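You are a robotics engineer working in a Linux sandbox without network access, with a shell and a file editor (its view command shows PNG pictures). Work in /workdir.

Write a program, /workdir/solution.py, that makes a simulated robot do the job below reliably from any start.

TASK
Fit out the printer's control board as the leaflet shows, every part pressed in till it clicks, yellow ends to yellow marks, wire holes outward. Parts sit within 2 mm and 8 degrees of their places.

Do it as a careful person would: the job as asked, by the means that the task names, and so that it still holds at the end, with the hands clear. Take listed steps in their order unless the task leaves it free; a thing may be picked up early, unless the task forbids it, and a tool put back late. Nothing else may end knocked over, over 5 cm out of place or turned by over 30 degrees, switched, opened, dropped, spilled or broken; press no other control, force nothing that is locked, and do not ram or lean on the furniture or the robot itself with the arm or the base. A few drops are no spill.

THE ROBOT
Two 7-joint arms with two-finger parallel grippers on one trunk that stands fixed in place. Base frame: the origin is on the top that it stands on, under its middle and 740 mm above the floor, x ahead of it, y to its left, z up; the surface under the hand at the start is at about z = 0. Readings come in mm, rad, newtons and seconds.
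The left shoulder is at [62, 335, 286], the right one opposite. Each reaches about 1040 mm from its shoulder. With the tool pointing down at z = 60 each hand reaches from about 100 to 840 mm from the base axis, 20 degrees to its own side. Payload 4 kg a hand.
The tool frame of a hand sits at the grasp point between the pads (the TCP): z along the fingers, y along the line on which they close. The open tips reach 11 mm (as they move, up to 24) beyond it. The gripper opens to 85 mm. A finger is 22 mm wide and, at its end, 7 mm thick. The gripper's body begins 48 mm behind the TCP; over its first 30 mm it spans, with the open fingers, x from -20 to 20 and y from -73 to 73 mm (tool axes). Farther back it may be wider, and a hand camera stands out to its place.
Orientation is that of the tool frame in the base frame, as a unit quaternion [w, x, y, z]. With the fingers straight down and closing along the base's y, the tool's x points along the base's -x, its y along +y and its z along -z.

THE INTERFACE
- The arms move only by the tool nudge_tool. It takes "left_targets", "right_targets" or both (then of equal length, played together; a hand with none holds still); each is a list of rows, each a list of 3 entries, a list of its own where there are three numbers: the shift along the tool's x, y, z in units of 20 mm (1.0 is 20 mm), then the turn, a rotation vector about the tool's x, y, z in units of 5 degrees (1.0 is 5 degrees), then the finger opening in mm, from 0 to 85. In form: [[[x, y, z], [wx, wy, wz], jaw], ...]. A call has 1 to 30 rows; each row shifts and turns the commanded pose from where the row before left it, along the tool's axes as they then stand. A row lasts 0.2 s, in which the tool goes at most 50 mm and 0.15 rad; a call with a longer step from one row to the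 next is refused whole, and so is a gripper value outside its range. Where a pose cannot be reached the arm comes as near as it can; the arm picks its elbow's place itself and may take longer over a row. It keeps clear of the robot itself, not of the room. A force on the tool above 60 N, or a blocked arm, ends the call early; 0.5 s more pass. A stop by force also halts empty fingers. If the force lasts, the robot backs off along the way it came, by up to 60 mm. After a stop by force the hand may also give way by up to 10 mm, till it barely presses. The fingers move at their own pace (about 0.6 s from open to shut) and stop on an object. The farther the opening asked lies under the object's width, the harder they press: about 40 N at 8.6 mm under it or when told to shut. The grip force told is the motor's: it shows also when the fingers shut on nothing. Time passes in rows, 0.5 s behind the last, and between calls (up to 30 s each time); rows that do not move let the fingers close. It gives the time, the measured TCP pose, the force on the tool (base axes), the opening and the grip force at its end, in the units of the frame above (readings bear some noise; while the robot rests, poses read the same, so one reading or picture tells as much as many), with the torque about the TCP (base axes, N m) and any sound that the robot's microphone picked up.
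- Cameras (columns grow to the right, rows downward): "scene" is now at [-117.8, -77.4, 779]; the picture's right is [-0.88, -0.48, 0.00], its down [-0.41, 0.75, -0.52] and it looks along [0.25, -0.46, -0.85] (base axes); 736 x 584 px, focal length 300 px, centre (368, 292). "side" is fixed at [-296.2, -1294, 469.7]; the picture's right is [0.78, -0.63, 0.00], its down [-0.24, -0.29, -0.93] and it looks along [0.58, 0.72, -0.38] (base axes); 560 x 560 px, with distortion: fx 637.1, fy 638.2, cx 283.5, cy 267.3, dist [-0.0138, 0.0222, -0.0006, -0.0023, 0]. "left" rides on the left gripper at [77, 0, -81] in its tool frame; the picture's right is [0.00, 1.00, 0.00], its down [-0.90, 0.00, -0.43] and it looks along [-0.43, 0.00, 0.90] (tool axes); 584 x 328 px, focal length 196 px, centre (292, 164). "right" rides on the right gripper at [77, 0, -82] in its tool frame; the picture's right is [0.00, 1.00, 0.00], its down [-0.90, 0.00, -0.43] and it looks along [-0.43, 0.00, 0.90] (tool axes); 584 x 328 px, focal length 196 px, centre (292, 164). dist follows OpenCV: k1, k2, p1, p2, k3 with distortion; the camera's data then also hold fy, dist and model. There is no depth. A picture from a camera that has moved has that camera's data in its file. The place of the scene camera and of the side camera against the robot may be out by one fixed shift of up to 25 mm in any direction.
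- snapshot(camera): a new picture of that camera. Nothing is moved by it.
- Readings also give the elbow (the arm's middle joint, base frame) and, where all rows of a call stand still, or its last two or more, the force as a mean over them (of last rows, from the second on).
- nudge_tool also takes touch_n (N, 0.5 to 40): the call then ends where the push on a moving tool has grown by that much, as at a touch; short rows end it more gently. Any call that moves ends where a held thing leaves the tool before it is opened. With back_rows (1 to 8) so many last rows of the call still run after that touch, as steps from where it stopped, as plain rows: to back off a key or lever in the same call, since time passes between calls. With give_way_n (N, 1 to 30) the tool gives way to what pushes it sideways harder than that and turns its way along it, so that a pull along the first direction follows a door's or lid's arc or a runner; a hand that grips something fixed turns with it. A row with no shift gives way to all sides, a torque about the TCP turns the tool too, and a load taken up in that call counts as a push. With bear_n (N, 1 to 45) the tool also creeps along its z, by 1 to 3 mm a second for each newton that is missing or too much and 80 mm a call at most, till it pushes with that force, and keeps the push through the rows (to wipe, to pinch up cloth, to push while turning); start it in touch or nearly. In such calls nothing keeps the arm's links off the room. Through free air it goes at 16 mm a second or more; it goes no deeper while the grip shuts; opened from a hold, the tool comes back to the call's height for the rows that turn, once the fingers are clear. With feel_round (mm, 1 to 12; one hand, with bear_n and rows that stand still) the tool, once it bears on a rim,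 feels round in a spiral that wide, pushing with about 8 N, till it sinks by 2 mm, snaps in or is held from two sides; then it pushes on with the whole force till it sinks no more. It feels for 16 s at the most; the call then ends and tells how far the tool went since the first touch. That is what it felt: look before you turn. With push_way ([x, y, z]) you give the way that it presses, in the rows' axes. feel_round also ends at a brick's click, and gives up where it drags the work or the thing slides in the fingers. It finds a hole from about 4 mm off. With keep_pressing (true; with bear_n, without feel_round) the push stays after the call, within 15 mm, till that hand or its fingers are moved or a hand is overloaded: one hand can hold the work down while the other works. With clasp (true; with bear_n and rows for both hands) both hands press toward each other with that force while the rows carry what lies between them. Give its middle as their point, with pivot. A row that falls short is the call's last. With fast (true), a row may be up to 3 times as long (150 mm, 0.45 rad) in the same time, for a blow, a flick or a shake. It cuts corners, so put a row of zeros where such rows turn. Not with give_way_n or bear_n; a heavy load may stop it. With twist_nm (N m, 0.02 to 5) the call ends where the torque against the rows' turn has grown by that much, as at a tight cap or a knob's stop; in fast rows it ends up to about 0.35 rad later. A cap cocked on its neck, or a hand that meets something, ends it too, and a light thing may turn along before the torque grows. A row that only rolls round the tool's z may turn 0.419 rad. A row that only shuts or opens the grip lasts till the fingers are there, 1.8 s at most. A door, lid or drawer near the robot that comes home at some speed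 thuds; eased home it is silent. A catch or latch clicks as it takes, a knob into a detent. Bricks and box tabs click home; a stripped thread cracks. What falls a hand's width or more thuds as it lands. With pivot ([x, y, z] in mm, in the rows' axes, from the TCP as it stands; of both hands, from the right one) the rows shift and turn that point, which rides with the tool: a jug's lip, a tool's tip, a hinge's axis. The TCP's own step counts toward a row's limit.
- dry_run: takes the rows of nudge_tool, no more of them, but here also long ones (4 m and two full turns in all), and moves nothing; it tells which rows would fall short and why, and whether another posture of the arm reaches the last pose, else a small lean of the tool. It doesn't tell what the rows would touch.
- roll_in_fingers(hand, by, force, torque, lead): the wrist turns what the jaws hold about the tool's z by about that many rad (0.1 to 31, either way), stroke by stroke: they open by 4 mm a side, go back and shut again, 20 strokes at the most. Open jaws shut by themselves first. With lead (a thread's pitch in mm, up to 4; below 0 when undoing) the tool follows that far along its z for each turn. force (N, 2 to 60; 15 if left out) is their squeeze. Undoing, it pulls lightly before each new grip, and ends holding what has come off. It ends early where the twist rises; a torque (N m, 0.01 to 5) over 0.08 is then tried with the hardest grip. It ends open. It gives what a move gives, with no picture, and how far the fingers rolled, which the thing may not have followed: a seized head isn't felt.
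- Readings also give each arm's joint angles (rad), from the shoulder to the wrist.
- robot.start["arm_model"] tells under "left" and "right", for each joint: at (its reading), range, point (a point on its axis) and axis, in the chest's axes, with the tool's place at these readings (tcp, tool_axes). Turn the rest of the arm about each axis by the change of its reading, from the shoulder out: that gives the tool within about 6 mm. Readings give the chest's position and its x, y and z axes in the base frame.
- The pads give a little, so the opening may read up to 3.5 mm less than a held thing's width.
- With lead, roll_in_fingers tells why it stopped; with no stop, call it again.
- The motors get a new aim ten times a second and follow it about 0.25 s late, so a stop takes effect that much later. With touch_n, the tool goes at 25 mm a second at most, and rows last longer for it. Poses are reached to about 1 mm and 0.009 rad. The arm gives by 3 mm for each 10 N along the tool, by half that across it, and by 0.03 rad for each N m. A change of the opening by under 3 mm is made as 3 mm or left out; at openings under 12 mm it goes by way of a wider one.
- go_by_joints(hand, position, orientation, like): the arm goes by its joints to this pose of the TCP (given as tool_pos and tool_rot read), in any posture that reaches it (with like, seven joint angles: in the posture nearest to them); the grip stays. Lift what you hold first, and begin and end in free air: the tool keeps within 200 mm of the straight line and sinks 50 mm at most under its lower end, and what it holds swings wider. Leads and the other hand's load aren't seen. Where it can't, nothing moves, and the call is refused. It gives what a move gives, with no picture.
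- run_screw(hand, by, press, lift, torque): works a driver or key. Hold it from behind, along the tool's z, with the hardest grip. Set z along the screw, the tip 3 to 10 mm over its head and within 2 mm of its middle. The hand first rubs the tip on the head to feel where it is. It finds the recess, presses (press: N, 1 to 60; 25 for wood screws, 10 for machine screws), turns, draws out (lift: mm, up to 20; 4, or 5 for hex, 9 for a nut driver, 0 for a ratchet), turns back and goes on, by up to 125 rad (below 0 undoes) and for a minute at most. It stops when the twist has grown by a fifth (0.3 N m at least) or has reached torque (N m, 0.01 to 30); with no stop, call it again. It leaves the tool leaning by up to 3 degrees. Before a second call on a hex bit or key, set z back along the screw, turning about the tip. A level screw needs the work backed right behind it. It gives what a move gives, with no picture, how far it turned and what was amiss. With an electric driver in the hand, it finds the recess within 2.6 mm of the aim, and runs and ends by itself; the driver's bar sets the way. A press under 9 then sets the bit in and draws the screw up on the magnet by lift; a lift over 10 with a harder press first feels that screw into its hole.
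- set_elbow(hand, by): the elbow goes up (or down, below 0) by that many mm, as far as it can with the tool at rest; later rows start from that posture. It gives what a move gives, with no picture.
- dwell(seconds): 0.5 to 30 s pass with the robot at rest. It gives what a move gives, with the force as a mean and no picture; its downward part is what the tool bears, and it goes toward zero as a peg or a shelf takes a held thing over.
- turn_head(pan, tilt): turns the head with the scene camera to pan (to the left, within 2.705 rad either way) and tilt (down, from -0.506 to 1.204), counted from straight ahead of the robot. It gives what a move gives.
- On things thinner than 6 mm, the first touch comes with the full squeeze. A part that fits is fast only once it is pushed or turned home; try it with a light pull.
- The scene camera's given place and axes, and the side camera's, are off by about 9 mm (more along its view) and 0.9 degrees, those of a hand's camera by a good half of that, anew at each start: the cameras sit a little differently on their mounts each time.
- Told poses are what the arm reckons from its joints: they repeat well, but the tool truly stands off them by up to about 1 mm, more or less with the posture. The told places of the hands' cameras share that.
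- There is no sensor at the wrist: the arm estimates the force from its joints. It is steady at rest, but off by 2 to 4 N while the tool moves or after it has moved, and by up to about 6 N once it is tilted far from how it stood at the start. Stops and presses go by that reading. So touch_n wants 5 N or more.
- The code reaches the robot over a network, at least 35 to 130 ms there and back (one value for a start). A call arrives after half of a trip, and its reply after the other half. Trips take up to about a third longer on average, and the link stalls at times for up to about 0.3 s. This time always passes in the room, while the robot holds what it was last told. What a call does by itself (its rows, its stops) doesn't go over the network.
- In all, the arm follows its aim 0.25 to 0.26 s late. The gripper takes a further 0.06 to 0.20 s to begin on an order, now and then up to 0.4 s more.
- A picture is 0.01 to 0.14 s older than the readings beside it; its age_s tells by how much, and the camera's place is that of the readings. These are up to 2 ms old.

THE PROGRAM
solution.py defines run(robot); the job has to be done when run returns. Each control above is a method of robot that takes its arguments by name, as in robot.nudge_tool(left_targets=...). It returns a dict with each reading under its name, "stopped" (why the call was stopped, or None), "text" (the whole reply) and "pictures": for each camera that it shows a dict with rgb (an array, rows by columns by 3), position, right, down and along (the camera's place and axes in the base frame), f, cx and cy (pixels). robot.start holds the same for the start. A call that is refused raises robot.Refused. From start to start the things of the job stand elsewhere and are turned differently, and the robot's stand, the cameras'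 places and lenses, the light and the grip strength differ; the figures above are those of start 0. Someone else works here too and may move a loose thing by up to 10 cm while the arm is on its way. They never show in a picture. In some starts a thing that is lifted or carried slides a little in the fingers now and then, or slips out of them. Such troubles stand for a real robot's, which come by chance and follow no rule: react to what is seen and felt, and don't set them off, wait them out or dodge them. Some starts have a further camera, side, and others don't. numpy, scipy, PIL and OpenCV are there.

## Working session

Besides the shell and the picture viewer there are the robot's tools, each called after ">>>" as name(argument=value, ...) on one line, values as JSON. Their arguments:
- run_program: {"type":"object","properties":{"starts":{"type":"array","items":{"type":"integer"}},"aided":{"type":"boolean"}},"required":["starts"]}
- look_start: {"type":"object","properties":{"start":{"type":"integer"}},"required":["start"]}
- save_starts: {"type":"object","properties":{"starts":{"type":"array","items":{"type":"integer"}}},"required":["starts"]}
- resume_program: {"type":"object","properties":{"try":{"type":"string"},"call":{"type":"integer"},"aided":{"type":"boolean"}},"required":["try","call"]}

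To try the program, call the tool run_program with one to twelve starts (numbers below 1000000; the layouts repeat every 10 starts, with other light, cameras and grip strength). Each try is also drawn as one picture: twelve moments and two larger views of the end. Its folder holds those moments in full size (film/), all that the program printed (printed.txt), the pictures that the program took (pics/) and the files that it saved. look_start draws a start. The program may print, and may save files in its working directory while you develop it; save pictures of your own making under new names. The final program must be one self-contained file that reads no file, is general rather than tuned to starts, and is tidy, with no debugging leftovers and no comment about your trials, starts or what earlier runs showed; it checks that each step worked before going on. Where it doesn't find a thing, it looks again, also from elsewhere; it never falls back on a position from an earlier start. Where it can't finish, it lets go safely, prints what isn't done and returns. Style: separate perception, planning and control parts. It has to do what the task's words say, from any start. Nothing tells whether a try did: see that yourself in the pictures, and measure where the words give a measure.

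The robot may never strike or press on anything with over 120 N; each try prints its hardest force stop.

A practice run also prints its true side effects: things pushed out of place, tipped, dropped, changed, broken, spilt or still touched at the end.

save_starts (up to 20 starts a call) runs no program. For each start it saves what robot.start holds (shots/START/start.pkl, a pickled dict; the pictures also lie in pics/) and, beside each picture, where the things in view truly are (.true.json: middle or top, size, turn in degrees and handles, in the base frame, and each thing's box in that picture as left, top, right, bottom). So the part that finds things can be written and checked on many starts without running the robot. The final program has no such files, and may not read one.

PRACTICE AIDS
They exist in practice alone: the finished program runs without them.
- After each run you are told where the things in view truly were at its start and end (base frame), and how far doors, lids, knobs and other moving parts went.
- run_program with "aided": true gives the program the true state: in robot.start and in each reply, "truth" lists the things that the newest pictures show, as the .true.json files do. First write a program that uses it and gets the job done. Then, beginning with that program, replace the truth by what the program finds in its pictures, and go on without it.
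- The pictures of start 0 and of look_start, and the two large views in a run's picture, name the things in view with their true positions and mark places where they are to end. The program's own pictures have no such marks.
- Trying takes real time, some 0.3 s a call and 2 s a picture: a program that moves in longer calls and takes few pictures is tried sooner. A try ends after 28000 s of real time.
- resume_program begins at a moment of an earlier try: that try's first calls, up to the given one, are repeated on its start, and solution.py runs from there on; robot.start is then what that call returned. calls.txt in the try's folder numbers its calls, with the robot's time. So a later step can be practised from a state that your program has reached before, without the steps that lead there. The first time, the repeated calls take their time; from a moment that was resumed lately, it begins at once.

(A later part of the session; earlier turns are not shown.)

```bash
cd /workdir && cat src/g_moves.py; cat dev/extra_resume.py; ls dev/extra*; cat dev/extra.py | head -40
```

```text
# ======================================================================================
# Planning: moves that take a part from where it lies to its seat
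# ======================================================================================

PICK_OPENING, NARROW_OPENING, RELEASE_OPENING = 6.0, 2.5, 2.5
EXTRA_MOVE = 3.0
YAWS = np.array([turn(EZ, a) for a in range(0, 360, 15)])


@dataclass(eq=False)
class Part:
    """A part on the bench. Till it is read from near by it has no kind: it is the blob seen from `distance`.

    It is `checked` once it has been looked at for its own sake where it is now, and `sure` if that left no doubt.
    """
    pose: np.ndarray = None
    size: np.ndarray = None
    likeness: dict = None
    distance: float = np.inf
    kind: Kind = None
    seat: Seat = None
    checked: bool = False
    sure: bool = False
    failures: list = field(default_factory=list)

    def take(self, blob):
        self.pose, self.size, self.kind, self.distance = blob.pose, blob.size, None, blob.distance
        self.likeness = {kind: blob.likeness(kind) for kind in KINDS}
        return self

    def forget(self):
        """Keeps only that something lies here."""
        if self.kind:
            (x, y), size, angle = cv2.minAreaRect(self.hull[:, :2].astype(np.float32))
            z = 9 + np.clip(self.hull[:, 2].min(), 0, HOLDER.high[0, 2]) if self.centre[2] < BOARD_HEIGHT else self.centre[2]
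            self.pose, self.size = shift(x, y, z) @ turn(EZ, angle + 90 * (size[0] > size[1])), np.sort(size)
            self.likeness = {kind: float(kind is self.kind) for kind in KINDS}
        self.kind, self.seat, self.distance, self.checked, self.sure = None, None, np.inf, False, False

    @property
    def name(self):
        return self.kind.name if self.kind else 'unread part'

    @property
    def hull(self):
        if self.kind:
            return apply(self.pose, self.kind.hull)
        return apply(self.pose, np.where(CORNER_BITS, np.r_[self.size / 2, 3], np.r_[-self.size / 2, -9]))

    @property
    def bulk(self):
        """Points spread through the part's body; of an unread part through its lowest layer."""
        low, high = self.kind.body.outline[[0, -1]] if self.kind else (np.r_[-self.size / 2.5, -9], np.r_[self.size / 2.5, -3])
        return apply(self.pose, low + (high - low) * np.array(list(itertools.product(np.arange(0.1, 1, 0.2), repeat=3))))

    @property
    def centre(self):
        return apply(self.pose, self.kind.middle) if self.kind else self.pose[:3, 3]

    @property
    def long(self):
        return self.kind is BRIDGE if self.kind else self.size[1] > LONGEST_SMALL_PART

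    def may_be(self, kind, least, behind):
        """Whether it is of this kind; or, if unread, so much like it and at most so much more like another."""
        return self.kind is kind if self.kind else self.likeness[kind] > max(least, max(self.likeness.values()) - behind)

    def fills_place_of(self, other):
        """Whether another entry can only be this part once more."""
        if self.long and other.long:
            return np.linalg.norm(self.centre - other.centre) < 90
        return not other.long and self.solids().clearance(np.r_[other.centre, 0] - [(0, 0, 0, 0), (0, 0, 5, 0)]).min() < 0

    def solids(self):
        if self.kind is None:
            half = self.size / 2 + 3
            return Solids.block((*-half, -9), (*half, 31 if self.long else 15), self.pose)
        if self.seat or self.long:
            return Solids.of(self.kind.body, self.pose)
        return Solids.block(self.kind.shape.outline[0] - 0.7, self.kind.shape.outline[-1] + 0.7, self.pose)


@dataclass
class Bench:
    """All that is known of the bench: tall furniture, the board, the holders, the parts and bare spots."""
    furniture: Solids
    board: np.ndarray = None
    holders: list = field(default_factory=list)
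    parts: list = field(default_factory=list)
    spots: np.ndarray = None

    def loose(self):
        return [part for part in self.parts if not part.seat]

    def seated(self):
        return [part for part in self.parts if part.seat]

    def is_filled(self, seat):
        return any(part.seat is seat for part in self.parts)

    def clutter(self, without=None):
        groups = [part.solids() for part in self.parts if part is not without] + [Solids.of(HOLDER, at) for at in self.holders]
        if self.board is not None:
            groups += [Solids.of(PLATE, self.board), Solids.of(BOARD, self.board)]
        return Solids(item for solids in groups for item in solids.items)

    def board_shape(self, without=None):
        return board_with(tuple(part.seat for part in self.seated() if part is not without))

    def backdrops(self, kind):
        """Grounds to show a held part against, as (points, what to keep off): the pink holders for a pale part, else bare top."""
        top = np.c_[self.spots, np.zeros(len(self.spots))], self.clutter() + self.furniture
        if not kind.pale or not self.holders:
            return [top]
        points = np.vstack([apply(at, [(0, y, HOLDER.high[0, 2]) for y in (-30, 0, 30)]) for at in self.holders])
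        return [(points, replace(self, holders=[]).clutter()), top]

    def holder_round(self, part):
        """The holder in whose slots a part sticks, if any."""
        points = np.c_[part.hull, np.zeros(len(part.hull))]
        return next((at for at in self.holders if part.kind and Solids.of(HOLDER, at).clearance(points).min() < -2.5), None)

    def beside_board(self, point, distance):
        return bool(Solids.of(PLATE, self.board).clearance(np.r_[point[:2], 2, 0], 999)[()] < distance)

    def scenery(self, part):
        """What has to be drawn behind a part that lies on the board or close to it."""
        return [(PLATE, self.board), (self.board_shape(part), self.board)] * self.beside_board(part.centre, 100 if part.long else 30)


@dataclass
class Move:
    """One pick and place: the part goes from `start` to `end`, into the seat if one is given."""
    hand: str
    grasp: Grasp
    start: np.ndarray
    end: np.ndarray
    cost: float
    seat: Seat = None
    opening: float = PICK_OPENING
    rough: bool = False


def bench_top(at):
    """The top near a pose. The finger tips may come closer to it than to other things."""
    return Solids.block((-160, -160, -30), (160, 160, -1.1), shift(at[0, 3], at[1, 3], 0))


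def hover_over(tools):
    return shift(0, 0, 4) @ tools @ shift(0, 0, -32)


def ways_in(tools):
    """The poses that a hand passes when it takes or leaves a part: there, drawn back and lifted."""
    return tools, hover_over(tools), shift(0, 0, 32) @ tools


def way_up(part, clutter):
    """Shifts, one after the other, that lift a lying part without catching it under something."""
    if part.centre[2] > BOARD_HEIGHT and not part.long:
        return [45 * EZ]
    points = np.vstack([part.hull, part.solids().corners().reshape(-1, 3)]) if part.long else part.hull
    near = clutter.near(part.centre, np.linalg.norm(points - part.centre, axis=1).max() + 45)

    def depth(aside):
        way = np.vstack([np.linspace((0, 0, 0), aside, 12), aside + np.arange(1, 35)[:, None] * EZ])
        return np.maximum(0.6 - near.clearance(np.c_[points, np.zeros(len(points))] + np.c_[way, np.zeros(len(way))][:, None]).min(1), 0).sum()
    sides = [np.zeros(3)] + [turn(EZ, a)[:3, 0] * mm + (0, 0, 1.5) for mm in (5, 10, 16) for a in range(0, 360, 45)]
    aside = min(sides, key=lambda side: depth(side) + 0.3 * np.linalg.norm(side))
    return [aside] * bool(aside.any()) + [45 * EZ]


def steadying_poses(motion, holder, point):
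    """Tool poses in which shut fingers hold a holder down, as near to a point of it as the other arm allows."""
    leans = np.array([(a, lean, b) for a in range(0, 360, 30) for lean in (15, 35, 55) for b in range(0, 360, 90)])
    turns = np.array([turn(EZ, a) @ turn(EY, lean) @ tool_pointing(b, 0) for a, lean, b in leans])
    tips = placed(finger_balls(0), turns)
    turns[:, :3, 3] = -tips[np.arange(len(tips)), tips[..., 2].argmin(1), :3]
    rated, side = [], np.sign(apply(inverse(holder), point)[0])
    for spot in apply(holder, [(side * x, y, HOLDER.high[0, 2]) for x in (5, 22) for y in range(-66, 67, 22)]):
        tools = shift(spot) @ turns
        gaps = ball_gaps(placed(motion.hand, tools), motion.other)
        costs = np.linalg.norm(spot - point) / 15 + leans[:, 1] / 25 + np.maximum(50 - gaps, 0) / 6
        fits = (gaps > 20) & (motion.hand_room(shift(0, 0, 25) @ tools, low=True) > 15) & (motion.chain.wrist_slack(tools) > 15)
        rated += zip(costs[fits], tools[fits])
    rated = [(cost + motion.awkwardness(tool, 15), tool) for cost, tool in sorted(rated, key=lambda way: way[0])[:300]]
    return [tool for cost, tool in sorted(rated, key=lambda way: way[0]) if np.isfinite(cost)]


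def has_room(tool, gap, clutter, margin=0.0):
    """Whether the hand fits at a pose, and on its way back from there."""
    tools = np.array([blend(tool, hover_over(tool), share) for share in (0, 0.2, 0.4)])
    return bool(clutter.clearance(placed(hand_balls(gap), tools)).min() > margin)


def release_opening(tool, width, clutter):
    """How far each finger may open in a seat."""
    return next((opening for opening in (6.0, 5.0, 4.0) if has_room(tool, width + 2 * opening, clutter, 1.8)), RELEASE_OPENING)


def body_balls(gap):
    balls = hand_balls(gap)
    return balls[balls[:, 3] > 0]


def clears_top(tool, gap):
    balls = placed(body_balls(gap), tool)
    return (balls[:, 2] - balls[:, 3]).min() > 3


def both_ways(found):
    return [grasp for one in found for grasp in (one, one.flipped())]


@functools.lru_cache(maxsize=None)
def turnovers(kind, first, second):
    """Grasps that take a part from one of its rests to another, on the open bench."""
    rests = kind.steady_rests[first], kind.steady_rests[second]
    found = grasps(kind, [(rest, bench_top(rest), PICK_OPENING) for rest in rests])
    return [g for g in both_ways(found) if all(clears_top(rest @ g.tool, g.handle.width + 12) for rest in rests)]


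class Planner:
    """Judges holds on one part, and spots for it."""

    def __init__(self, bench, motions, hand_costs, part):
        self.bench, self.motions, self.hand_costs = bench, motions, hand_costs
        self.part, self.kind, self.clutter = part, part.kind, bench.clutter(without=part)
        self.holder = bench.holder_round(part)
        self.posts = np.vstack([HEAD_POST] + [motion.chain.column for motion in motions.values()])

    def strain(self, hand, tools, gap, least=7.0):
        """For tool poses, a cost that grows as the hand gets cramped; infinite where it doesn't fit."""
        motion, out = self.motions[hand], np.full(len(tools), np.inf)
        slack = np.min([motion.chain.wrist_slack(at) for at in ways_in(tools)], axis=0)
        keep = np.flatnonzero(slack > 0)
        if len(keep):
            body = body_balls(gap)
            balls = np.concatenate([placed(body, tools[keep]), placed(body[body[:, 3] > 10], hover_over(tools[keep]))], 1)
            low = np.minimum(self.clutter.clearance(balls, 12).min(1), (balls[..., 2] - balls[..., 3]).min(1))
            tall = np.minimum(self.bench.furniture.clearance(balls).min(1), ball_gaps(balls, motion.other))
            tall = np.minimum(tall, ball_gaps(balls, motion.chain.column))
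            cost = sum(np.maximum(1 - room / ample, 0) ** 2 for room, ample in ((low, 8), (tall, 35), (slack[keep], 30)))
            out[keep] = np.where((low > 1.5) & (tall > least), 2 * cost, np.inf)
        return out

    def effort(self, hand, tool):
        """A cost for the arm's posture at a grasp and over it; infinite where it has none."""
        cost = 0.0
        for at in ways_in(tool):
            cost += self.motions[hand].awkwardness(at) / 4.5 if np.isfinite(cost) else 0
        return cost

    def _own_cost(self, hand, grasp):
        """A grasp's cost, raised where one like it has failed on this part."""
        like = [move for move in self.part.failures if move and move.hand == hand and apart(move.grasp.tool, grasp.tool)[1] < 14]
        return grasp.cost + self.hand_costs[hand] + 1.5 * len(like) + (0 if self.holder is None else self._pull_cost(hand, grasp))

    def _pull_cost(self, hand, grasp):
        """A part is pulled out of a holder upright, by the ends of its base, with room left for the other hand on the holder."""
        tool, inward = self.part.pose @ grasp.tool, unit((self.holder[:3, 3] - self.part.centre) * (1, 1, 0))
        bulk = apply(tool, [(0, 0, -150), CAMERA_MOUNT[:3, 3]]) - self.part.centre
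        by_base = grasp.handle.axis == 0 and grasp.handle.low[2] == 0
        across = inward @ self.motions[hand].chain.shoulder > 0
        return 4 + (bulk @ inward).max() / 15 + tilt_of(tool) / 3 + 30 * (not by_base) + 6 * across

    def _spots(self):
        """Bare points with room round them, from the board outward."""
        spots = np.c_[self.bench.spots, np.zeros((len(self.bench.spots), 2))]
        room = (self.clutter + self.bench.furniture).clearance(spots + (0, 0, 8, 0), 150)
        spots = spots[(room > (30 if self.part.long else 40)) & (ball_gaps(spots[:, None], self.posts) > 55), :3]
        return spots[np.argsort(np.linalg.norm(spots - self.bench.board[:3, 3], axis=1))]

    def _places(self, hand, grasp, rest, balls):
        """Poses on the open bench at which a hand can let go of the part, and their costs. `rest` is one over the origin."""
        spots = self._spots[self.motions[hand].chain.in_range(self._spots)]
        if not len(spots):
            return np.zeros((0, 4, 4)), np.zeros(0)
        poses = np.concatenate([shift(spot) @ YAWS @ rest for spot in spots[np.unique(np.geomspace(1, len(spots), 36).astype(int) - 1)]])
        balls = placed(balls, poses)
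        room = np.minimum((self.clutter + self.bench.furniture).clearance(balls).min(1), ball_gaps(balls, self.posts) - 10)
        cost = np.where(room > 14, np.linalg.norm(poses[:, :2, 3] - self.bench.board[:2, 3], axis=1) / 500, np.inf)
        cost += self.strain(hand, poses @ grasp.tool, grasp.handle.width + 2 * PICK_OPENING)
        return poses[np.isfinite(cost)], cost[np.isfinite(cost)]


class ShiftPlanner(Planner):
    """Finds a rough hold on a small part that offers no clean grasp, or is hard to read, and an open spot to take it to."""

    HOLDS = np.array(list(itertools.product(range(-70, 71, 10), (-12, 0, 12), (-10, -5, 0, 5, 10), (1.5, 4, 8))))
    TOOLS = np.array([tool_pointing(0, lean) @ turn(EX, roll) @ shift(across, 0, deep) for lean, roll, across, deep in HOLDS])
    COSTS = (HOLDS[:, 0] / 50) ** 2 + np.abs(HOLDS[:, 1]) / 8 + np.abs(HOLDS[:, 2]) / 20

    def _holds(self, opening, least):
        """Rated (cost, hand, grasp) with the fingers round the part, closing in any level direction."""
        part, rated, bulk = self.part, [], self.part.bulk
        middle = bulk.mean(0)
        near = self.clutter.near(middle, 120)
        for yaw in YAWS:
            extent = (part.hull - middle) @ yaw[:3, 1]
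            width = np.ptp(extent)
            tools = shift(middle) @ yaw @ shift(0, extent.min() + width / 2, 0) @ self.TOOLS @ shift(0, 0, -tip_reach(0.7 * width))
            tips = np.vstack([finger_balls(0.7 * width), finger_balls(width + 2 * opening)])
            tools[:, 2, 3] += np.maximum(0.8 - placed(tips, tools)[..., 2].min(1), 0)
            between = (bulk - tools[:, None, :3, 3]) @ tools[:, :3, :3]
            covered = ((np.abs(between[..., 0]) < PAD_WIDTH / 2) & (between[..., 2] < tip_reach(0.7 * width))).mean(1)
            costs = np.where(covered > 0.13, self.COSTS + width / 10 + 4 * (1 - covered) ** 2, np.inf)
            keep = np.flatnonzero(np.isfinite(costs))
            if len(keep):
                balls = np.concatenate([placed(finger_balls(gap), tools[keep]) for gap in (width + 2 * opening, 0.85 * width)]
                                       + [placed(finger_balls(width + 2 * opening), hover_over(tools[keep]) @ shift(0, 0, 20))], 1)
                costs[keep] += margin_cost(near.clearance(balls, 4).min(1))
            for hand in HANDS:
                total = costs.copy()
                total[np.isfinite(costs)] += self.strain(hand, tools[np.isfinite(costs)], width + 2 * opening, least)
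                found = [Grasp(Handle(1, (0, 0, 0), (0, width, 0)), inverse(part.pose) @ tools[i], total[i])
                         for i in np.argsort(total)[:16:3] if np.isfinite(total[i])]
                rated += [(self._own_cost(hand, grasp), hand, grasp) for grasp in found]
        return sorted(rated, key=lambda hold: hold[0])

    def next_move(self):
        part, best = self.part, None
        rest = shift(-part.centre[0], -part.centre[1], -part.hull[:, 2].min()) @ part.pose
        for opening, least in ((PICK_OPENING, 7), (NARROW_OPENING, 7), (NARROW_OPENING, 1)):
            for cost, hand, grasp in self._holds(opening, least):
                if best and cost > best.cost - 1.5:
                    break
                cost += self.effort(hand, part.pose @ grasp.tool)
                if np.isinf(cost):
                    continue
                lifted = shift(0, 0, max(0, 1 - placed(finger_balls(0.7 * grasp.handle.width), rest @ grasp.tool)[:, 2].min())) @ rest
                poses, costs = self._places(hand, grasp, lifted, np.array([(*apply(inverse(part.pose), part.centre), 18)]))
                for i in np.argsort(costs)[:6]:
                    total = cost + costs[i] + self.effort(hand, poses[i] @ grasp.tool)
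                    if total < (best.cost if best else np.inf):
                        best = Move(hand, grasp, part.pose, poses[i], total, None, opening, True)
            if best:
                break
        return best


class MovePlanner(Planner):
    """Finds the next move of a part that has been read: into its seat, or to a spot where it can be taken better."""

    def __init__(self, bench, motions, hand_costs, part, seat):
        super().__init__(bench, motions, hand_costs, part)
        self.seat, self.goals = seat, [bench.board @ seat.pose @ turn(EZ, a) for a in (0, 180)[:1 + self.kind.reversible]]
        self.fitted = Solids(item for other in bench.seated() for item in other.solids().items)

    def _rate(self, hand, found, at, opening):
        tools = np.array([at @ grasp.tool for grasp in found]).reshape(-1, 4, 4)
        widths = np.array([grasp.handle.width for grasp in found])
        costs = np.zeros(len(found))
        for width in set(widths):
            costs[widths == width] = self.strain(hand, tools[widths == width], width + 2 * opening)
        return costs

    def _options(self, found, ends, hand, count):
        """A hand's best few (cost, grasp) that fit at all the ends (pose, opening)."""
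        costs = np.array([self._own_cost(hand, grasp) for grasp in found]) + sum(self._rate(hand, found, *end) for end in ends)
        best = []
        for i in np.argsort(costs):
            if np.isinf(costs[i]) or len(best) == count and costs[i] > best[-1][0] - 0.3:
                break
            cost = costs[i] + sum(self.effort(hand, at @ found[i].tool) for at, _ in ends)
            if np.isfinite(cost):
                best = sorted(best + [(cost, found[i])], key=lambda option: option[0])[:count]
        return best

    def _here(self, opening):
        return self.part.pose, self.clutter + bench_top(self.part.pose), opening

    def _seating(self, start, goal):
        """The grasps that take the part from a start (pose, solids, opening) into the seat."""
        return both_ways(grasps(self.kind, [start, (goal, self.clutter, RELEASE_OPENING)], self.fitted))

    def _stretch(self, hand):
        """A cost for pressing the part in with an arm that is stretched far, and so gives much."""
        return max(np.linalg.norm((self.goals[0][:3, 3] - self.motions[hand].chain.shoulder)[:2]) - 750, 0) / 40

    def _direct(self, opening):
        moves = []
        for goal in self.goals:
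            found = self._seating(self._here(opening), goal)
            for hand in HANDS:
                for cost, grasp in self._options(found, [(self.part.pose, opening), (goal, RELEASE_OPENING)], hand, 1):
                    moves.append(Move(hand, grasp, self.part.pose, goal, cost + self._stretch(hand), self.seat, opening))
        return min(moves, key=lambda move: move.cost, default=None)

    def _onward(self):
        """For each steady rest the best ways on from it: (cost to the end, hand, grasp)."""
        rests = self.kind.steady_rests
        ways = [[] for _ in rests]
        for rest, out in zip(rests, ways):
            for goal in self.goals:
                found = self._seating((rest, bench_top(rest), PICK_OPENING), goal)
                found = [g for g in found if clears_top(rest @ g.tool, g.handle.width + 12)]
                out += [(cost + self._stretch(hand), hand, grasp) for hand in HANDS
                        for cost, grasp in self._options(found, [(goal, RELEASE_OPENING)], hand, 3)]
        finish = [min(out, key=lambda way: way[0], default=None) for out in ways]
        for first, second in itertools.product(range(len(rests)), repeat=2):
            if finish[second]:
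                cost, hand, _ = finish[second]
                ways[first] += [(cost + EXTRA_MOVE + g.cost, hand, g) for g in turnovers(self.kind, first, second)[:3]]
        return [sorted(out, key=lambda way: way[0])[:7] for out in ways]

    def _set_down(self, hand, grasp, rest, ways):
        """The best (cost, pose) for laying the part down so that one of the ways on can follow."""
        poses, cost = self._places(hand, grasp, rest, self.kind.balls())
        if not len(poses):
            return None
        best = None
        for onward, next_hand, next_grasp in ways:
            if best and onward + cost.min() > best[0] - 0.2:
                break
            total = cost + onward + sum(self.strain(next_hand, turned @ next_grasp.tool, next_grasp.handle.width + 12) / 2
                                        for turned in (poses @ shift(-3, -3, 0), poses @ shift(3, 3, 0)))
            for i in np.argsort(total)[:10]:
                least = best[0] - 0.1 if best else np.inf
                if total[i] < least:
                    total[i] += self.effort(hand, poses[i] @ grasp.tool) + self.effort(next_hand, poses[i] @ next_grasp.tool)
                if total[i] < least:
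                    best = total[i], poses[i]
        return best

    def _staged(self, opening, to_beat):
        firsts, best = [], None
        for rest, ways in zip(self.kind.steady_rests, self._onward):
            if ways and EXTRA_MOVE + ways[0][0] < to_beat:
                found = both_ways(grasps(self.kind, [self._here(opening), (rest, bench_top(rest), PICK_OPENING)]))
                found = [g for g in found if clears_top(rest @ g.tool, g.handle.width + 12)]
                for hand in HANDS:
                    firsts += [(EXTRA_MOVE + cost, hand, grasp, rest, ways)
                               for cost, grasp in self._options(found, [(self.part.pose, opening)], hand, 2)]
        for cost, hand, grasp, rest, ways in sorted(firsts, key=lambda first: first[0] + first[4][0][0]):
            if cost + ways[0][0] > (best.cost - 0.6 if best else to_beat):
                break
            place = self._set_down(hand, grasp, rest, ways)
            if place and cost + place[0] < (best.cost if best else to_beat):
                best = Move(hand, grasp, self.part.pose, place[1], cost + place[0], None, opening)
        return best

    def move_aside(self):
        """A move that takes the part out of another's way."""
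        return self._staged(PICK_OPENING, np.inf) or self._staged(NARROW_OPENING, np.inf)

    def next_move(self):
        """A part that doesn't lie flat on the bench is laid down there first, where its pose can be read finely."""
        flat = resting(self.kind, self.part.pose, [0.0, HOLDER.high[0, 2]], 2) is not None
        for opening in (PICK_OPENING, NARROW_OPENING):
            direct = self._direct(opening)
            if direct and not flat:
                direct.cost += 2 * EXTRA_MOVE
            if direct and direct.cost < EXTRA_MOVE + 1:
                return direct
            move = self._staged(opening, direct.cost if direct else np.inf) or direct
            if move:
                return move
        return None
wrap(FineHandling,'_offset',lambda r,t,s,g:L('   depth',np.round(r[1],1),'at',untwist(inverse(g)@s.arm.tool@s.held)*DEG))
_rel=Handling._release
def _r(s,o,about=None):
    if about is not None: L('   final',untwist(inverse(about)@s.arm.tool@s.held)*DEG,'open',o)
    _rel(s,o,about)
Handling._release=_r
wrap(G,'way_up',lambda r,t,*a:len(r)>1 and L('   WAYUP',r[0],f'{t:.1f}s'))
def _sh(m,t,P):
    n=D('shift',(P.bench,P.motions,P.hand_costs,P.part,m))
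    if m is None: return L(' MOVE rough none',n,P.part.name,P.part.centre,f'{t:.1f}s')
    L(' MOVE rough',n,P.part.name,P.part.centre,m.hand,f'tilt {tilt_of(m.start@m.grasp.tool):.0f} w {m.grasp.handle.width:.1f} cost {m.cost:.1f}',m.end[:2,3],f'{t:.1f}s',_truth(P.part.centre))
wrap(ShiftPlanner,'next_move',_sh)
LIMIT=3300
_nm=Job._next_move
def _n(s,seat):
    if time.time()-_T0>LIMIT: raise RuntimeError('time limit')
    if s.spent[seat]>13: s.spent[seat]=99
    try: _nm(s,seat)
    except (ValueError,cv2.error): print(traceback.format_exc()[-900:]);raise
Job._next_move=_n
_gj=Arm._go_by_joints
def _g(s,q):
    q0=s.joints;n=_S['calls'];r=_gj(s,q)
    if _S['calls']>n+1 or np.abs(s.joints-q).max()>0.45: L('    JOINTS',s.hand,'refused' if _S['calls']>n+1 else 'other',q0.round(2).tolist(),q.round(2).tolist(),s.joints.round(2).tolist(),s.gap)
    return r
Arm._go_by_joints=_g

# ---- experiment: resume with steps <= DONE fitted
DONE=4
_cal0=Scout.calibrate
def _cal(s,hand):
    if not s.bench.seated():
        for seat in JOB.spent:
            if seat.step<=DONE: s.bench.parts.append(Part(s.bench.board@seat.pose,kind=seat.kind,seat=seat,checked=True,size=np.zeros(2),likeness={k:0. for k in KINDS}))
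    r=_cal0(s,hand)
    for p in s.bench.seated(): p.pose=s.bench.board@p.seat.pose
    return r
Scout.calibrate=_cal
_w0=Job.work
def _w(s):
    G['JOB']=s
    s.spent={k:(99 if k.step>DONE+1 else 0) for k in s.spent}
    _w0(s)
Job.work=_w
def _ns(s): return next((x for x in s.spent if x.label=='RADIO' and not s.bench.is_filled(x) and s.spent[x]<12),None)
Job._next_seat=_ns
_j0=Job.__init__
def _j(s,robot):
    robot.start=dict(robot.start)
    robot.start['pictures']={'scene':robot.r.snapshot(camera='scene')['pictures']['scene']}
    if 'arm_model' not in robot.start: robot.start['arm_model']=pickle.load(open('/workdir/shots/0/start.pkl','rb'))['arm_model']
    _j0(s,robot)
Job.__init__=_j
dev/extra.py
dev/extra_base.py
dev/extra_resume.py
wrap(FineHandling,'_offset',lambda r,t,s,g:L('   depth',np.round(r[1],1),'at',untwist(inverse(g)@s.arm.tool@s.held)*DEG))
_rel=Handling._release
def _r(s,o,about=None):
    if about is not None: L('   final',untwist(inverse(about)@s.arm.tool@s.held)*DEG,'open',o)
    _rel(s,o,about)
Handling._release=_r
wrap(G,'way_up',lambda r,t,*a:len(r)>1 and L('   WAYUP',r[0],f'{t:.1f}s'))
def _sh(m,t,P):
    n=D('shift',(P.bench,P.motions,P.hand_costs,P.part,m))
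    if m is None: return L(' MOVE rough none',n,P.part.name,P.part.centre,f'{t:.1f}s')
    L(' MOVE rough',n,P.part.name,P.part.centre,m.hand,f'tilt {tilt_of(m.start@m.grasp.tool):.0f} w {m.grasp.handle.width:.1f} cost {m.cost:.1f}',m.end[:2,3],f'{t:.1f}s',_truth(P.part.centre))
wrap(ShiftPlanner,'next_move',_sh)
LIMIT=3300
_nm=Job._next_move
def _n(s,seat):
    if time.time()-_T0>LIMIT: raise RuntimeError('time limit')
    if s.spent[seat]>13: s.spent[seat]=99
    try: _nm(s,seat)
    except (ValueError,cv2.error): print(traceback.format_exc()[-900:]);raise
Job._next_move=_n
_gj=Arm._go_by_joints
def _g(s,q):
    q0=s.joints;n=_S['calls'];r=_gj(s,q)
    if _S['calls']>n+1 or np.abs(s.joints-q).max()>0.45: L('    JOINTS',s.hand,'refused' if _S['calls']>n+1 else 'other',q0.round(2).tolist(),q.round(2).tolist(),s.joints.round(2).tolist(),s.gap)
    return r
Arm._go_by_joints=_g
_he=Arm.hold_elbow_up
def _h(s,height):
    z=s.chain.forward(s.joints)[0][0,3,2];t=s.tool;_he(s,height);L(f'    ELBOW plan {height:.0f} was {z:.0f} now {s.chain.forward(s.joints)[0][0,3,2]:.0f} tool {apart(t,s.tool)[0]:.1f}')
Arm.hold_elbow_up=_h
```

```bash
cd /workdir && grep -n "GOOD_READING =\|FAIR_READING\b.*=\|GOOD_READING, \|travel" src/b_things.py src/e_things.py src/b_shapes.py | head; sed -n '/^class Patch/,/^def resting/p' src/e_things.py; cat dev/py; ls runs | tail -50 | tr '\n' ' '; ls runs/041_start*/ | grep -c seat; cat dev/store.py; grep -h SEAT runs/041_start11*/log.txt | grep -v MOVE | head -20
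```

```text
src/b_things.py:105:    """A sort of part. Its frame is that of its seat on the board; `travel` is how far it goes into it."""
src/b_things.py:110:    travel: float
src/e_things.py:19:GOOD_READING, FAIR_READING = 0.5, 0.3
class Patch:
    """A window of a view round a part, with how much better each material suits a pixel than what lies behind.

    The scenery is a list of (shape, pose); where it stands in front of the part, pixels are left out.
    The core is a list of convex outlines that the part is expected to fill.
    """

    def __init__(self, view, outline, scenery=(), core=()):
        view = with_ground(view, outline, core)
        self.view, self.window, self.scenery = view, view.window(outline, 5), scenery
        image, free = crop(view.rgb, self.window), crop(view.free, self.window)
        if scenery:
            behind = Comparison(view, self.window, scenery, true_colours=True)
            depth = apply(inverse(view.camera), outline.mean(0))[2]
            free[grown(behind.nearness(len(scenery) - 1) > 1 / (depth - 13), 1)] = 0
            ground = behind.drawn
        else:
            ground = fill_in(image, crop(view.ground, self.window) * free + np.float32(1e-6), 3)

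        def misfit(expected):
            return np.log1p(((image - expected) ** 2).sum(-1) / 0.3 ** 2) * free
        self.empty = misfit(ground)
        gains = np.array([self.empty - misfit(nearest_shade(image, m, view.dim)) - 0.1 for m in MATERIAL.values()], np.float32)
        gains[MATERIAL['any']] = gains[1:].max(0) / 2
        self.gains = np.pad(gains, ((0, 0), (1, 1), (1, 1)))

    def scores(self, shape, at, offsets):
        """How well the shape suits the window at a pose, moved by each of the offsets."""
        ids, table = draw(self.view, self.window, [(shape, at)])
        rows, columns = np.nonzero(ids)
        du, dv = np.rint(self.view.project(at[:3, 3] + offsets) - self.view.project(at[:3, 3])).astype(int).T[..., None]
        h, w = self.gains.shape[1:]
        return self.gains[table[ids[rows, columns], 2].astype(int), (rows + dv + 1).clip(0, h - 1), (columns + du + 1).clip(0, w - 1)].sum(1)


@dataclass
class Reading:
    """A part's kind and pose as read from views, the share of the picture's misfit that it explains, and its cost."""
    kind: Kind
    pose: np.ndarray
    explained: float
    cost: float


def with_ground(view, outline, core):
    """A copy of the view with a mask of the pixels that may show what lies behind a part."""
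    soft, window, filled = smooth(view.rgb, 0.6), view.window(outline, 16), cover(view, core, 2)
    pink = (soft[..., 0] > soft[..., 2]) & (soft[..., 2] > soft[..., 1]) & (soft[..., 0] < 2.5 * soft[..., 1])
    usual = np.median(np.r_[crop(soft, window)[crop((view.free > 0) & ~filled, window)].mean(-1), 1])
    odd = ((colourfulness(soft) > 0.27) & ~pink) | (soft.min(-1) > 1.35 * max(usual, 0.75))
    margin = int(3 * view.f / np.linalg.norm(view.camera[:3, 3] - outline.mean(0)) + view.blur)
    return replace(view, ground=np.float32(~grown(opened(odd, 2), margin) & ~filled), free=view.free.copy())


def box_round(shape, at, margin):
    return apply(at, shape.outline + margin * (2 * CORNER_BITS - 1))


def same_pose(kind, a, b, mm=5, degrees=25):
    gaps = [apart(a @ shift(kind.middle), b @ turn(EZ, half) @ shift(kind.middle)) for half in (0, 180)[:1 + kind.reversible]]
    return any(gap[0] < mm and gap[1] < degrees for gap in gaps)


def about_middle(kind, at, mm, degrees):
    return held_near(at, mm, degrees, kind.middle)


def read_part(kind, at, patches, softens, prior, shape=None):
    views, windows, scenery = [p.view for p in patches], [p.window for p in patches], patches[0].scenery
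    at, _, seen = fit_pose(shape or kind.shape, at, views, softens, prior, scenery, windows, true_colours=True)
    cost = sum(c.cost() + (p.empty * (1 - c.trust)).sum() * 0.3 for c, p in zip(seen, patches))
    own = [grown(c.nearness(len(scenery)) > 0, 1) * c.trust for c in seen]
    left = sum((np.log1p(c.error / 0.3 ** 2) * weight).sum() for c, weight in zip(seen, own))
    before = sum((p.empty * weight).sum() for p, weight in zip(patches, own))
    return Reading(kind, at, 1 - (left + 5) / (before + 5), cost)


def resting(kind, at, levels, degrees=9):
#!/bin/bash
PYTHONPATH=$PYTHONPATH:/workdir/dev exec python3 "$@"
040_start87 041_start111 041_start112 041_start113 041_start114 041_start115 041_start116 041_start117 041_start118 041_start119 041_start120 041_start121 041_start129 042_start130 042_start131 042_start132 042_start133 042_start134 042_start135 042_start136 042_start137 042_start138 042_start139 042_start140 042_start141 043_start142 043_start143 043_start144 043_start145 043_start146 043_start147 043_start148 043_start149 043_start150 043_start151 043_start152 043_start153 044_start152 045_start154 045_start155 045_start156 045_start157 045_start158 045_start159 045_start160 045_start161 045_start162 045_start163 045_start164 045_start172 184
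import pickle,weakref,io,os
_RGB={}
def _named():
    N={}
    for k in KINDS:
        N[id(k)]=('kind',k.name);N[id(k.shape)]=('shape',k.name);N[id(k.body)]=('body',k.name)
        for i,h in enumerate(k.handles): N[id(h)]=('handle',k.name,i)
    return N
class _P(pickle.Pickler):
    N=_named()
    def persistent_id(s,o):
        if id(o) in s.N: return s.N[id(o)]
        if isinstance(o,View):
            e=_RGB.get(id(o.rgb))
            if e and e[1]() is o.rgb:
                return ('view',e[0],o.camera,o.blur,np.packbits(o.free>0))
        if isinstance(o,(Part,Bench,Seat,Move,Grasp,Solids,Blob,Reading,Motion,Chain,TopMap)): 
            return None
    def reducer_override(s,o):
        if isinstance(o,type) and o.__name__ in globals() and globals()[o.__name__] is o and o.__name__ not in('Rotation',): return (eval,('__import__("load").'+o.__name__,))
        return NotImplemented
def dump(name,o):
    with open(name,'wb') as f: _P(f).dump(o)
def getview(d,n):
    m=pickle.load(open(f'{d}/v{n:03d}.pkl','rb'));g=m.pop('grey');tr=m.pop('truth');tag=m.pop('tag')
    m['rgb']=np.float32(cv2.imdecode(m['rgb'],1))/np.float32(g);m['free']=np.unpackbits(m['free'])[:328*584].reshape(328,584).astype('f')
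    v=View(**m);v.n=n;v.truth=tr;v.tag=tag;return v
def undump(name):
    d=os.path.dirname(name);K={k.name:k for k in KINDS}
    class U(pickle.Unpickler):
        def persistent_load(s,p):
            if p[0]=='view':
                v=getview(d,p[1]);v.camera,v.blur=p[2:4];v.free=np.unpackbits(p[4])[:328*584].reshape(328,584).astype('f');return v
            k=K[p[1]];return k if p[0]=='kind' else k.handles[p[2]] if p[0]=='handle' else getattr(k,p[0])
    return U(open(name,'rb')).load()
  SEAT d085_seat stepper  [112, 113] expl 0.56 [(0.5, 4.4, 1.0), (1.9, 5.3, 1.02), (0.1, 179.2, 1.49)] 0.5s TRUE stepper driver d[-0.5 -0.4  0.9] yaw-91.0 tilt0
  SEAT d086_seat stepper  [112, 113] expl 0.52 [(0.2, 3.3, 0.99), (1.3, 2.5, 1.02), (0.1, 179.5, 1.52)] 0.4s TRUE stepper driver d[-0.5 -0.4  0.9] yaw-90.0 tilt0
  SEAT d087_seat stepper  [112, 113] expl 0.56 [(0.7, 4.6, 0.97), (1.2, 4.7, 1.0), (0.1, 179.8, 1.55)] 0.5s TRUE stepper driver d[-0.5 -0.4  0.9] yaw-90.0 tilt0
  SEAT d088_seat stepper  [112, 113] expl 0.58 [(0.4, 4.9, 0.98), (1.6, 4.6, 1.02), (0.2, 179.2, 1.56)] 0.5s TRUE stepper driver d[-0.4 -0.4  0.9] yaw-90.0 tilt0
  SEAT d089_seat extruder [112, 113] expl 0.60 [(0.4, 1.8, 0.99), (1.6, 2.3, 1.01), (0.0, 179.1, 1.37)] 0.5s TRUE extruder driver d[-0.4 -0.4  1. ] yaw-90.0 tilt0
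  SEAT d109_seat 10 A fus [139, 140] expl 0.85 [(0.4, 2.7, 1.0), (0.6, 2.3, 1.01)] 0.2s TRUE blade fuse d[-0.5 -0.4  0.2] yaw-90.0 tilt1
  SEAT d110_seat 15 A fus [139, 140] expl 0.86 [(0.2, 2.1, 0.99), (0.7, 3.5, 1.02)] 0.2s TRUE blade fuse d[-0.5 -0.4  0.2] yaw-90.0 tilt1
  SEAT d111_seat 20 A fus [139, 140] expl 0.83 [(0.3, 0.8, 1.0), (2.6, 13.1, 1.18)] 0.2s TRUE blade fuse d[-0.5 -0.4  0.2] yaw-90.0 tilt0
  SEAT d121_seat relay [152, 153] expl 0.86 [(0.4, 1.4, 0.98), (0.7, 2.0, 0.98)] 0.2s TRUE plug-in relay d[-0.5 -0.4  0.4] yaw-90.0 tilt0
  SEAT d128_seat radio mo [162, 163] expl 0.70 [(0.3, 3.7, 0.99), (0.1, 3.9, 1.01), (0.0, 180.0, 1.63)] 0.4s TRUE radio module d[-0.4 -0.4 -0.2] yaw-90.0 tilt1
  SEAT d153_seat wide ter [197, 198] expl 0.75 [(0.4, 1.8, 0.98), (0.8, 1.6, 0.99), (0.1, 179.5, 1.01)] 0.3s TRUE wide terminal block d[-0.6 -0.4  0.3] yaw-90.0 tilt0
  SEAT d154_seat wide ter [197, 198] expl 0.79 [(0.4, 0.9, 0.99), (1.0, 1.3, 1.09), (0.1, 179.7, 1.02)] 0.3s TRUE wide terminal block d[-0.6 -0.4  0.3] yaw-90.0 tilt0
  SEAT d155_seat narrow t [197, 198] expl 0.77 [(0.5, 2.3, 0.99), (0.8, 3.0, 1.0), (0.2, 179.7, 1.06)] 0.2s TRUE narrow terminal block d[-0.5 -0.4  0.4] yaw-90.0 tilt0
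  SEAT d156_seat narrow t [197, 198] expl 0.77 [(0.1, 1.0, 1.0), (0.4, 1.4, 1.01), (0.1, 179.8, 1.06)] 0.3s TRUE narrow terminal block d[-0.5 -0.4  0.4] yaw-90.0 tilt0
  SEAT d166_seat fan brid [208, 209] expl 0.89 [(0.3, 0.3, 1.0), (0.3, 0.1, 1.0)] 8.4s TRUE fan bridge d[-0.5 -0.4  0.9] yaw90.0 tilt0
  SEAT d056_seat extruder [83, 84] expl 0.42 [(0.7, 4.1, 1.03), (0.6, 2.9, 1.02), (0.1, 179.6, 1.25)] 0.5s TRUE extruder driver d[-0.   0.1  0.8] yaw-90.0 tilt0
  SEAT d057_seat stepper  [83, 84] expl 0.45 [(0.3, 2.1, 1.0), (0.9, 3.6, 1.0), (0.1, 179.6, 1.37)] 0.6s TRUE stepper driver d[-0.   0.1  0.8] yaw-90.0 tilt0
  SEAT d058_seat stepper  [83, 84] expl 0.47 [(0.7, 3.5, 1.0), (0.6, 3.5, 1.01), (0.1, 179.7, 1.36)] 0.7s TRUE stepper driver d[-0.   0.1  0.9] yaw-90.0 tilt0
  SEAT d059_seat stepper  [83, 84] expl 0.47 [(0.4, 3.2, 0.99), (1.4, 3.5, 1.02), (0.1, 179.8, 1.34)] 0.7s TRUE stepper driver d[-0.   0.1  0.9] yaw-90.0 tilt0
  SEAT d060_seat stepper  [83, 84] expl 0.44 [(0.5, 3.6, 1.0), (1.9, 6.0, 1.04), (0.0, 179.5, 1.44)] 0.4s TRUE stepper driver d[-0.   0.1  0.9] yaw-90.0 tilt0
```

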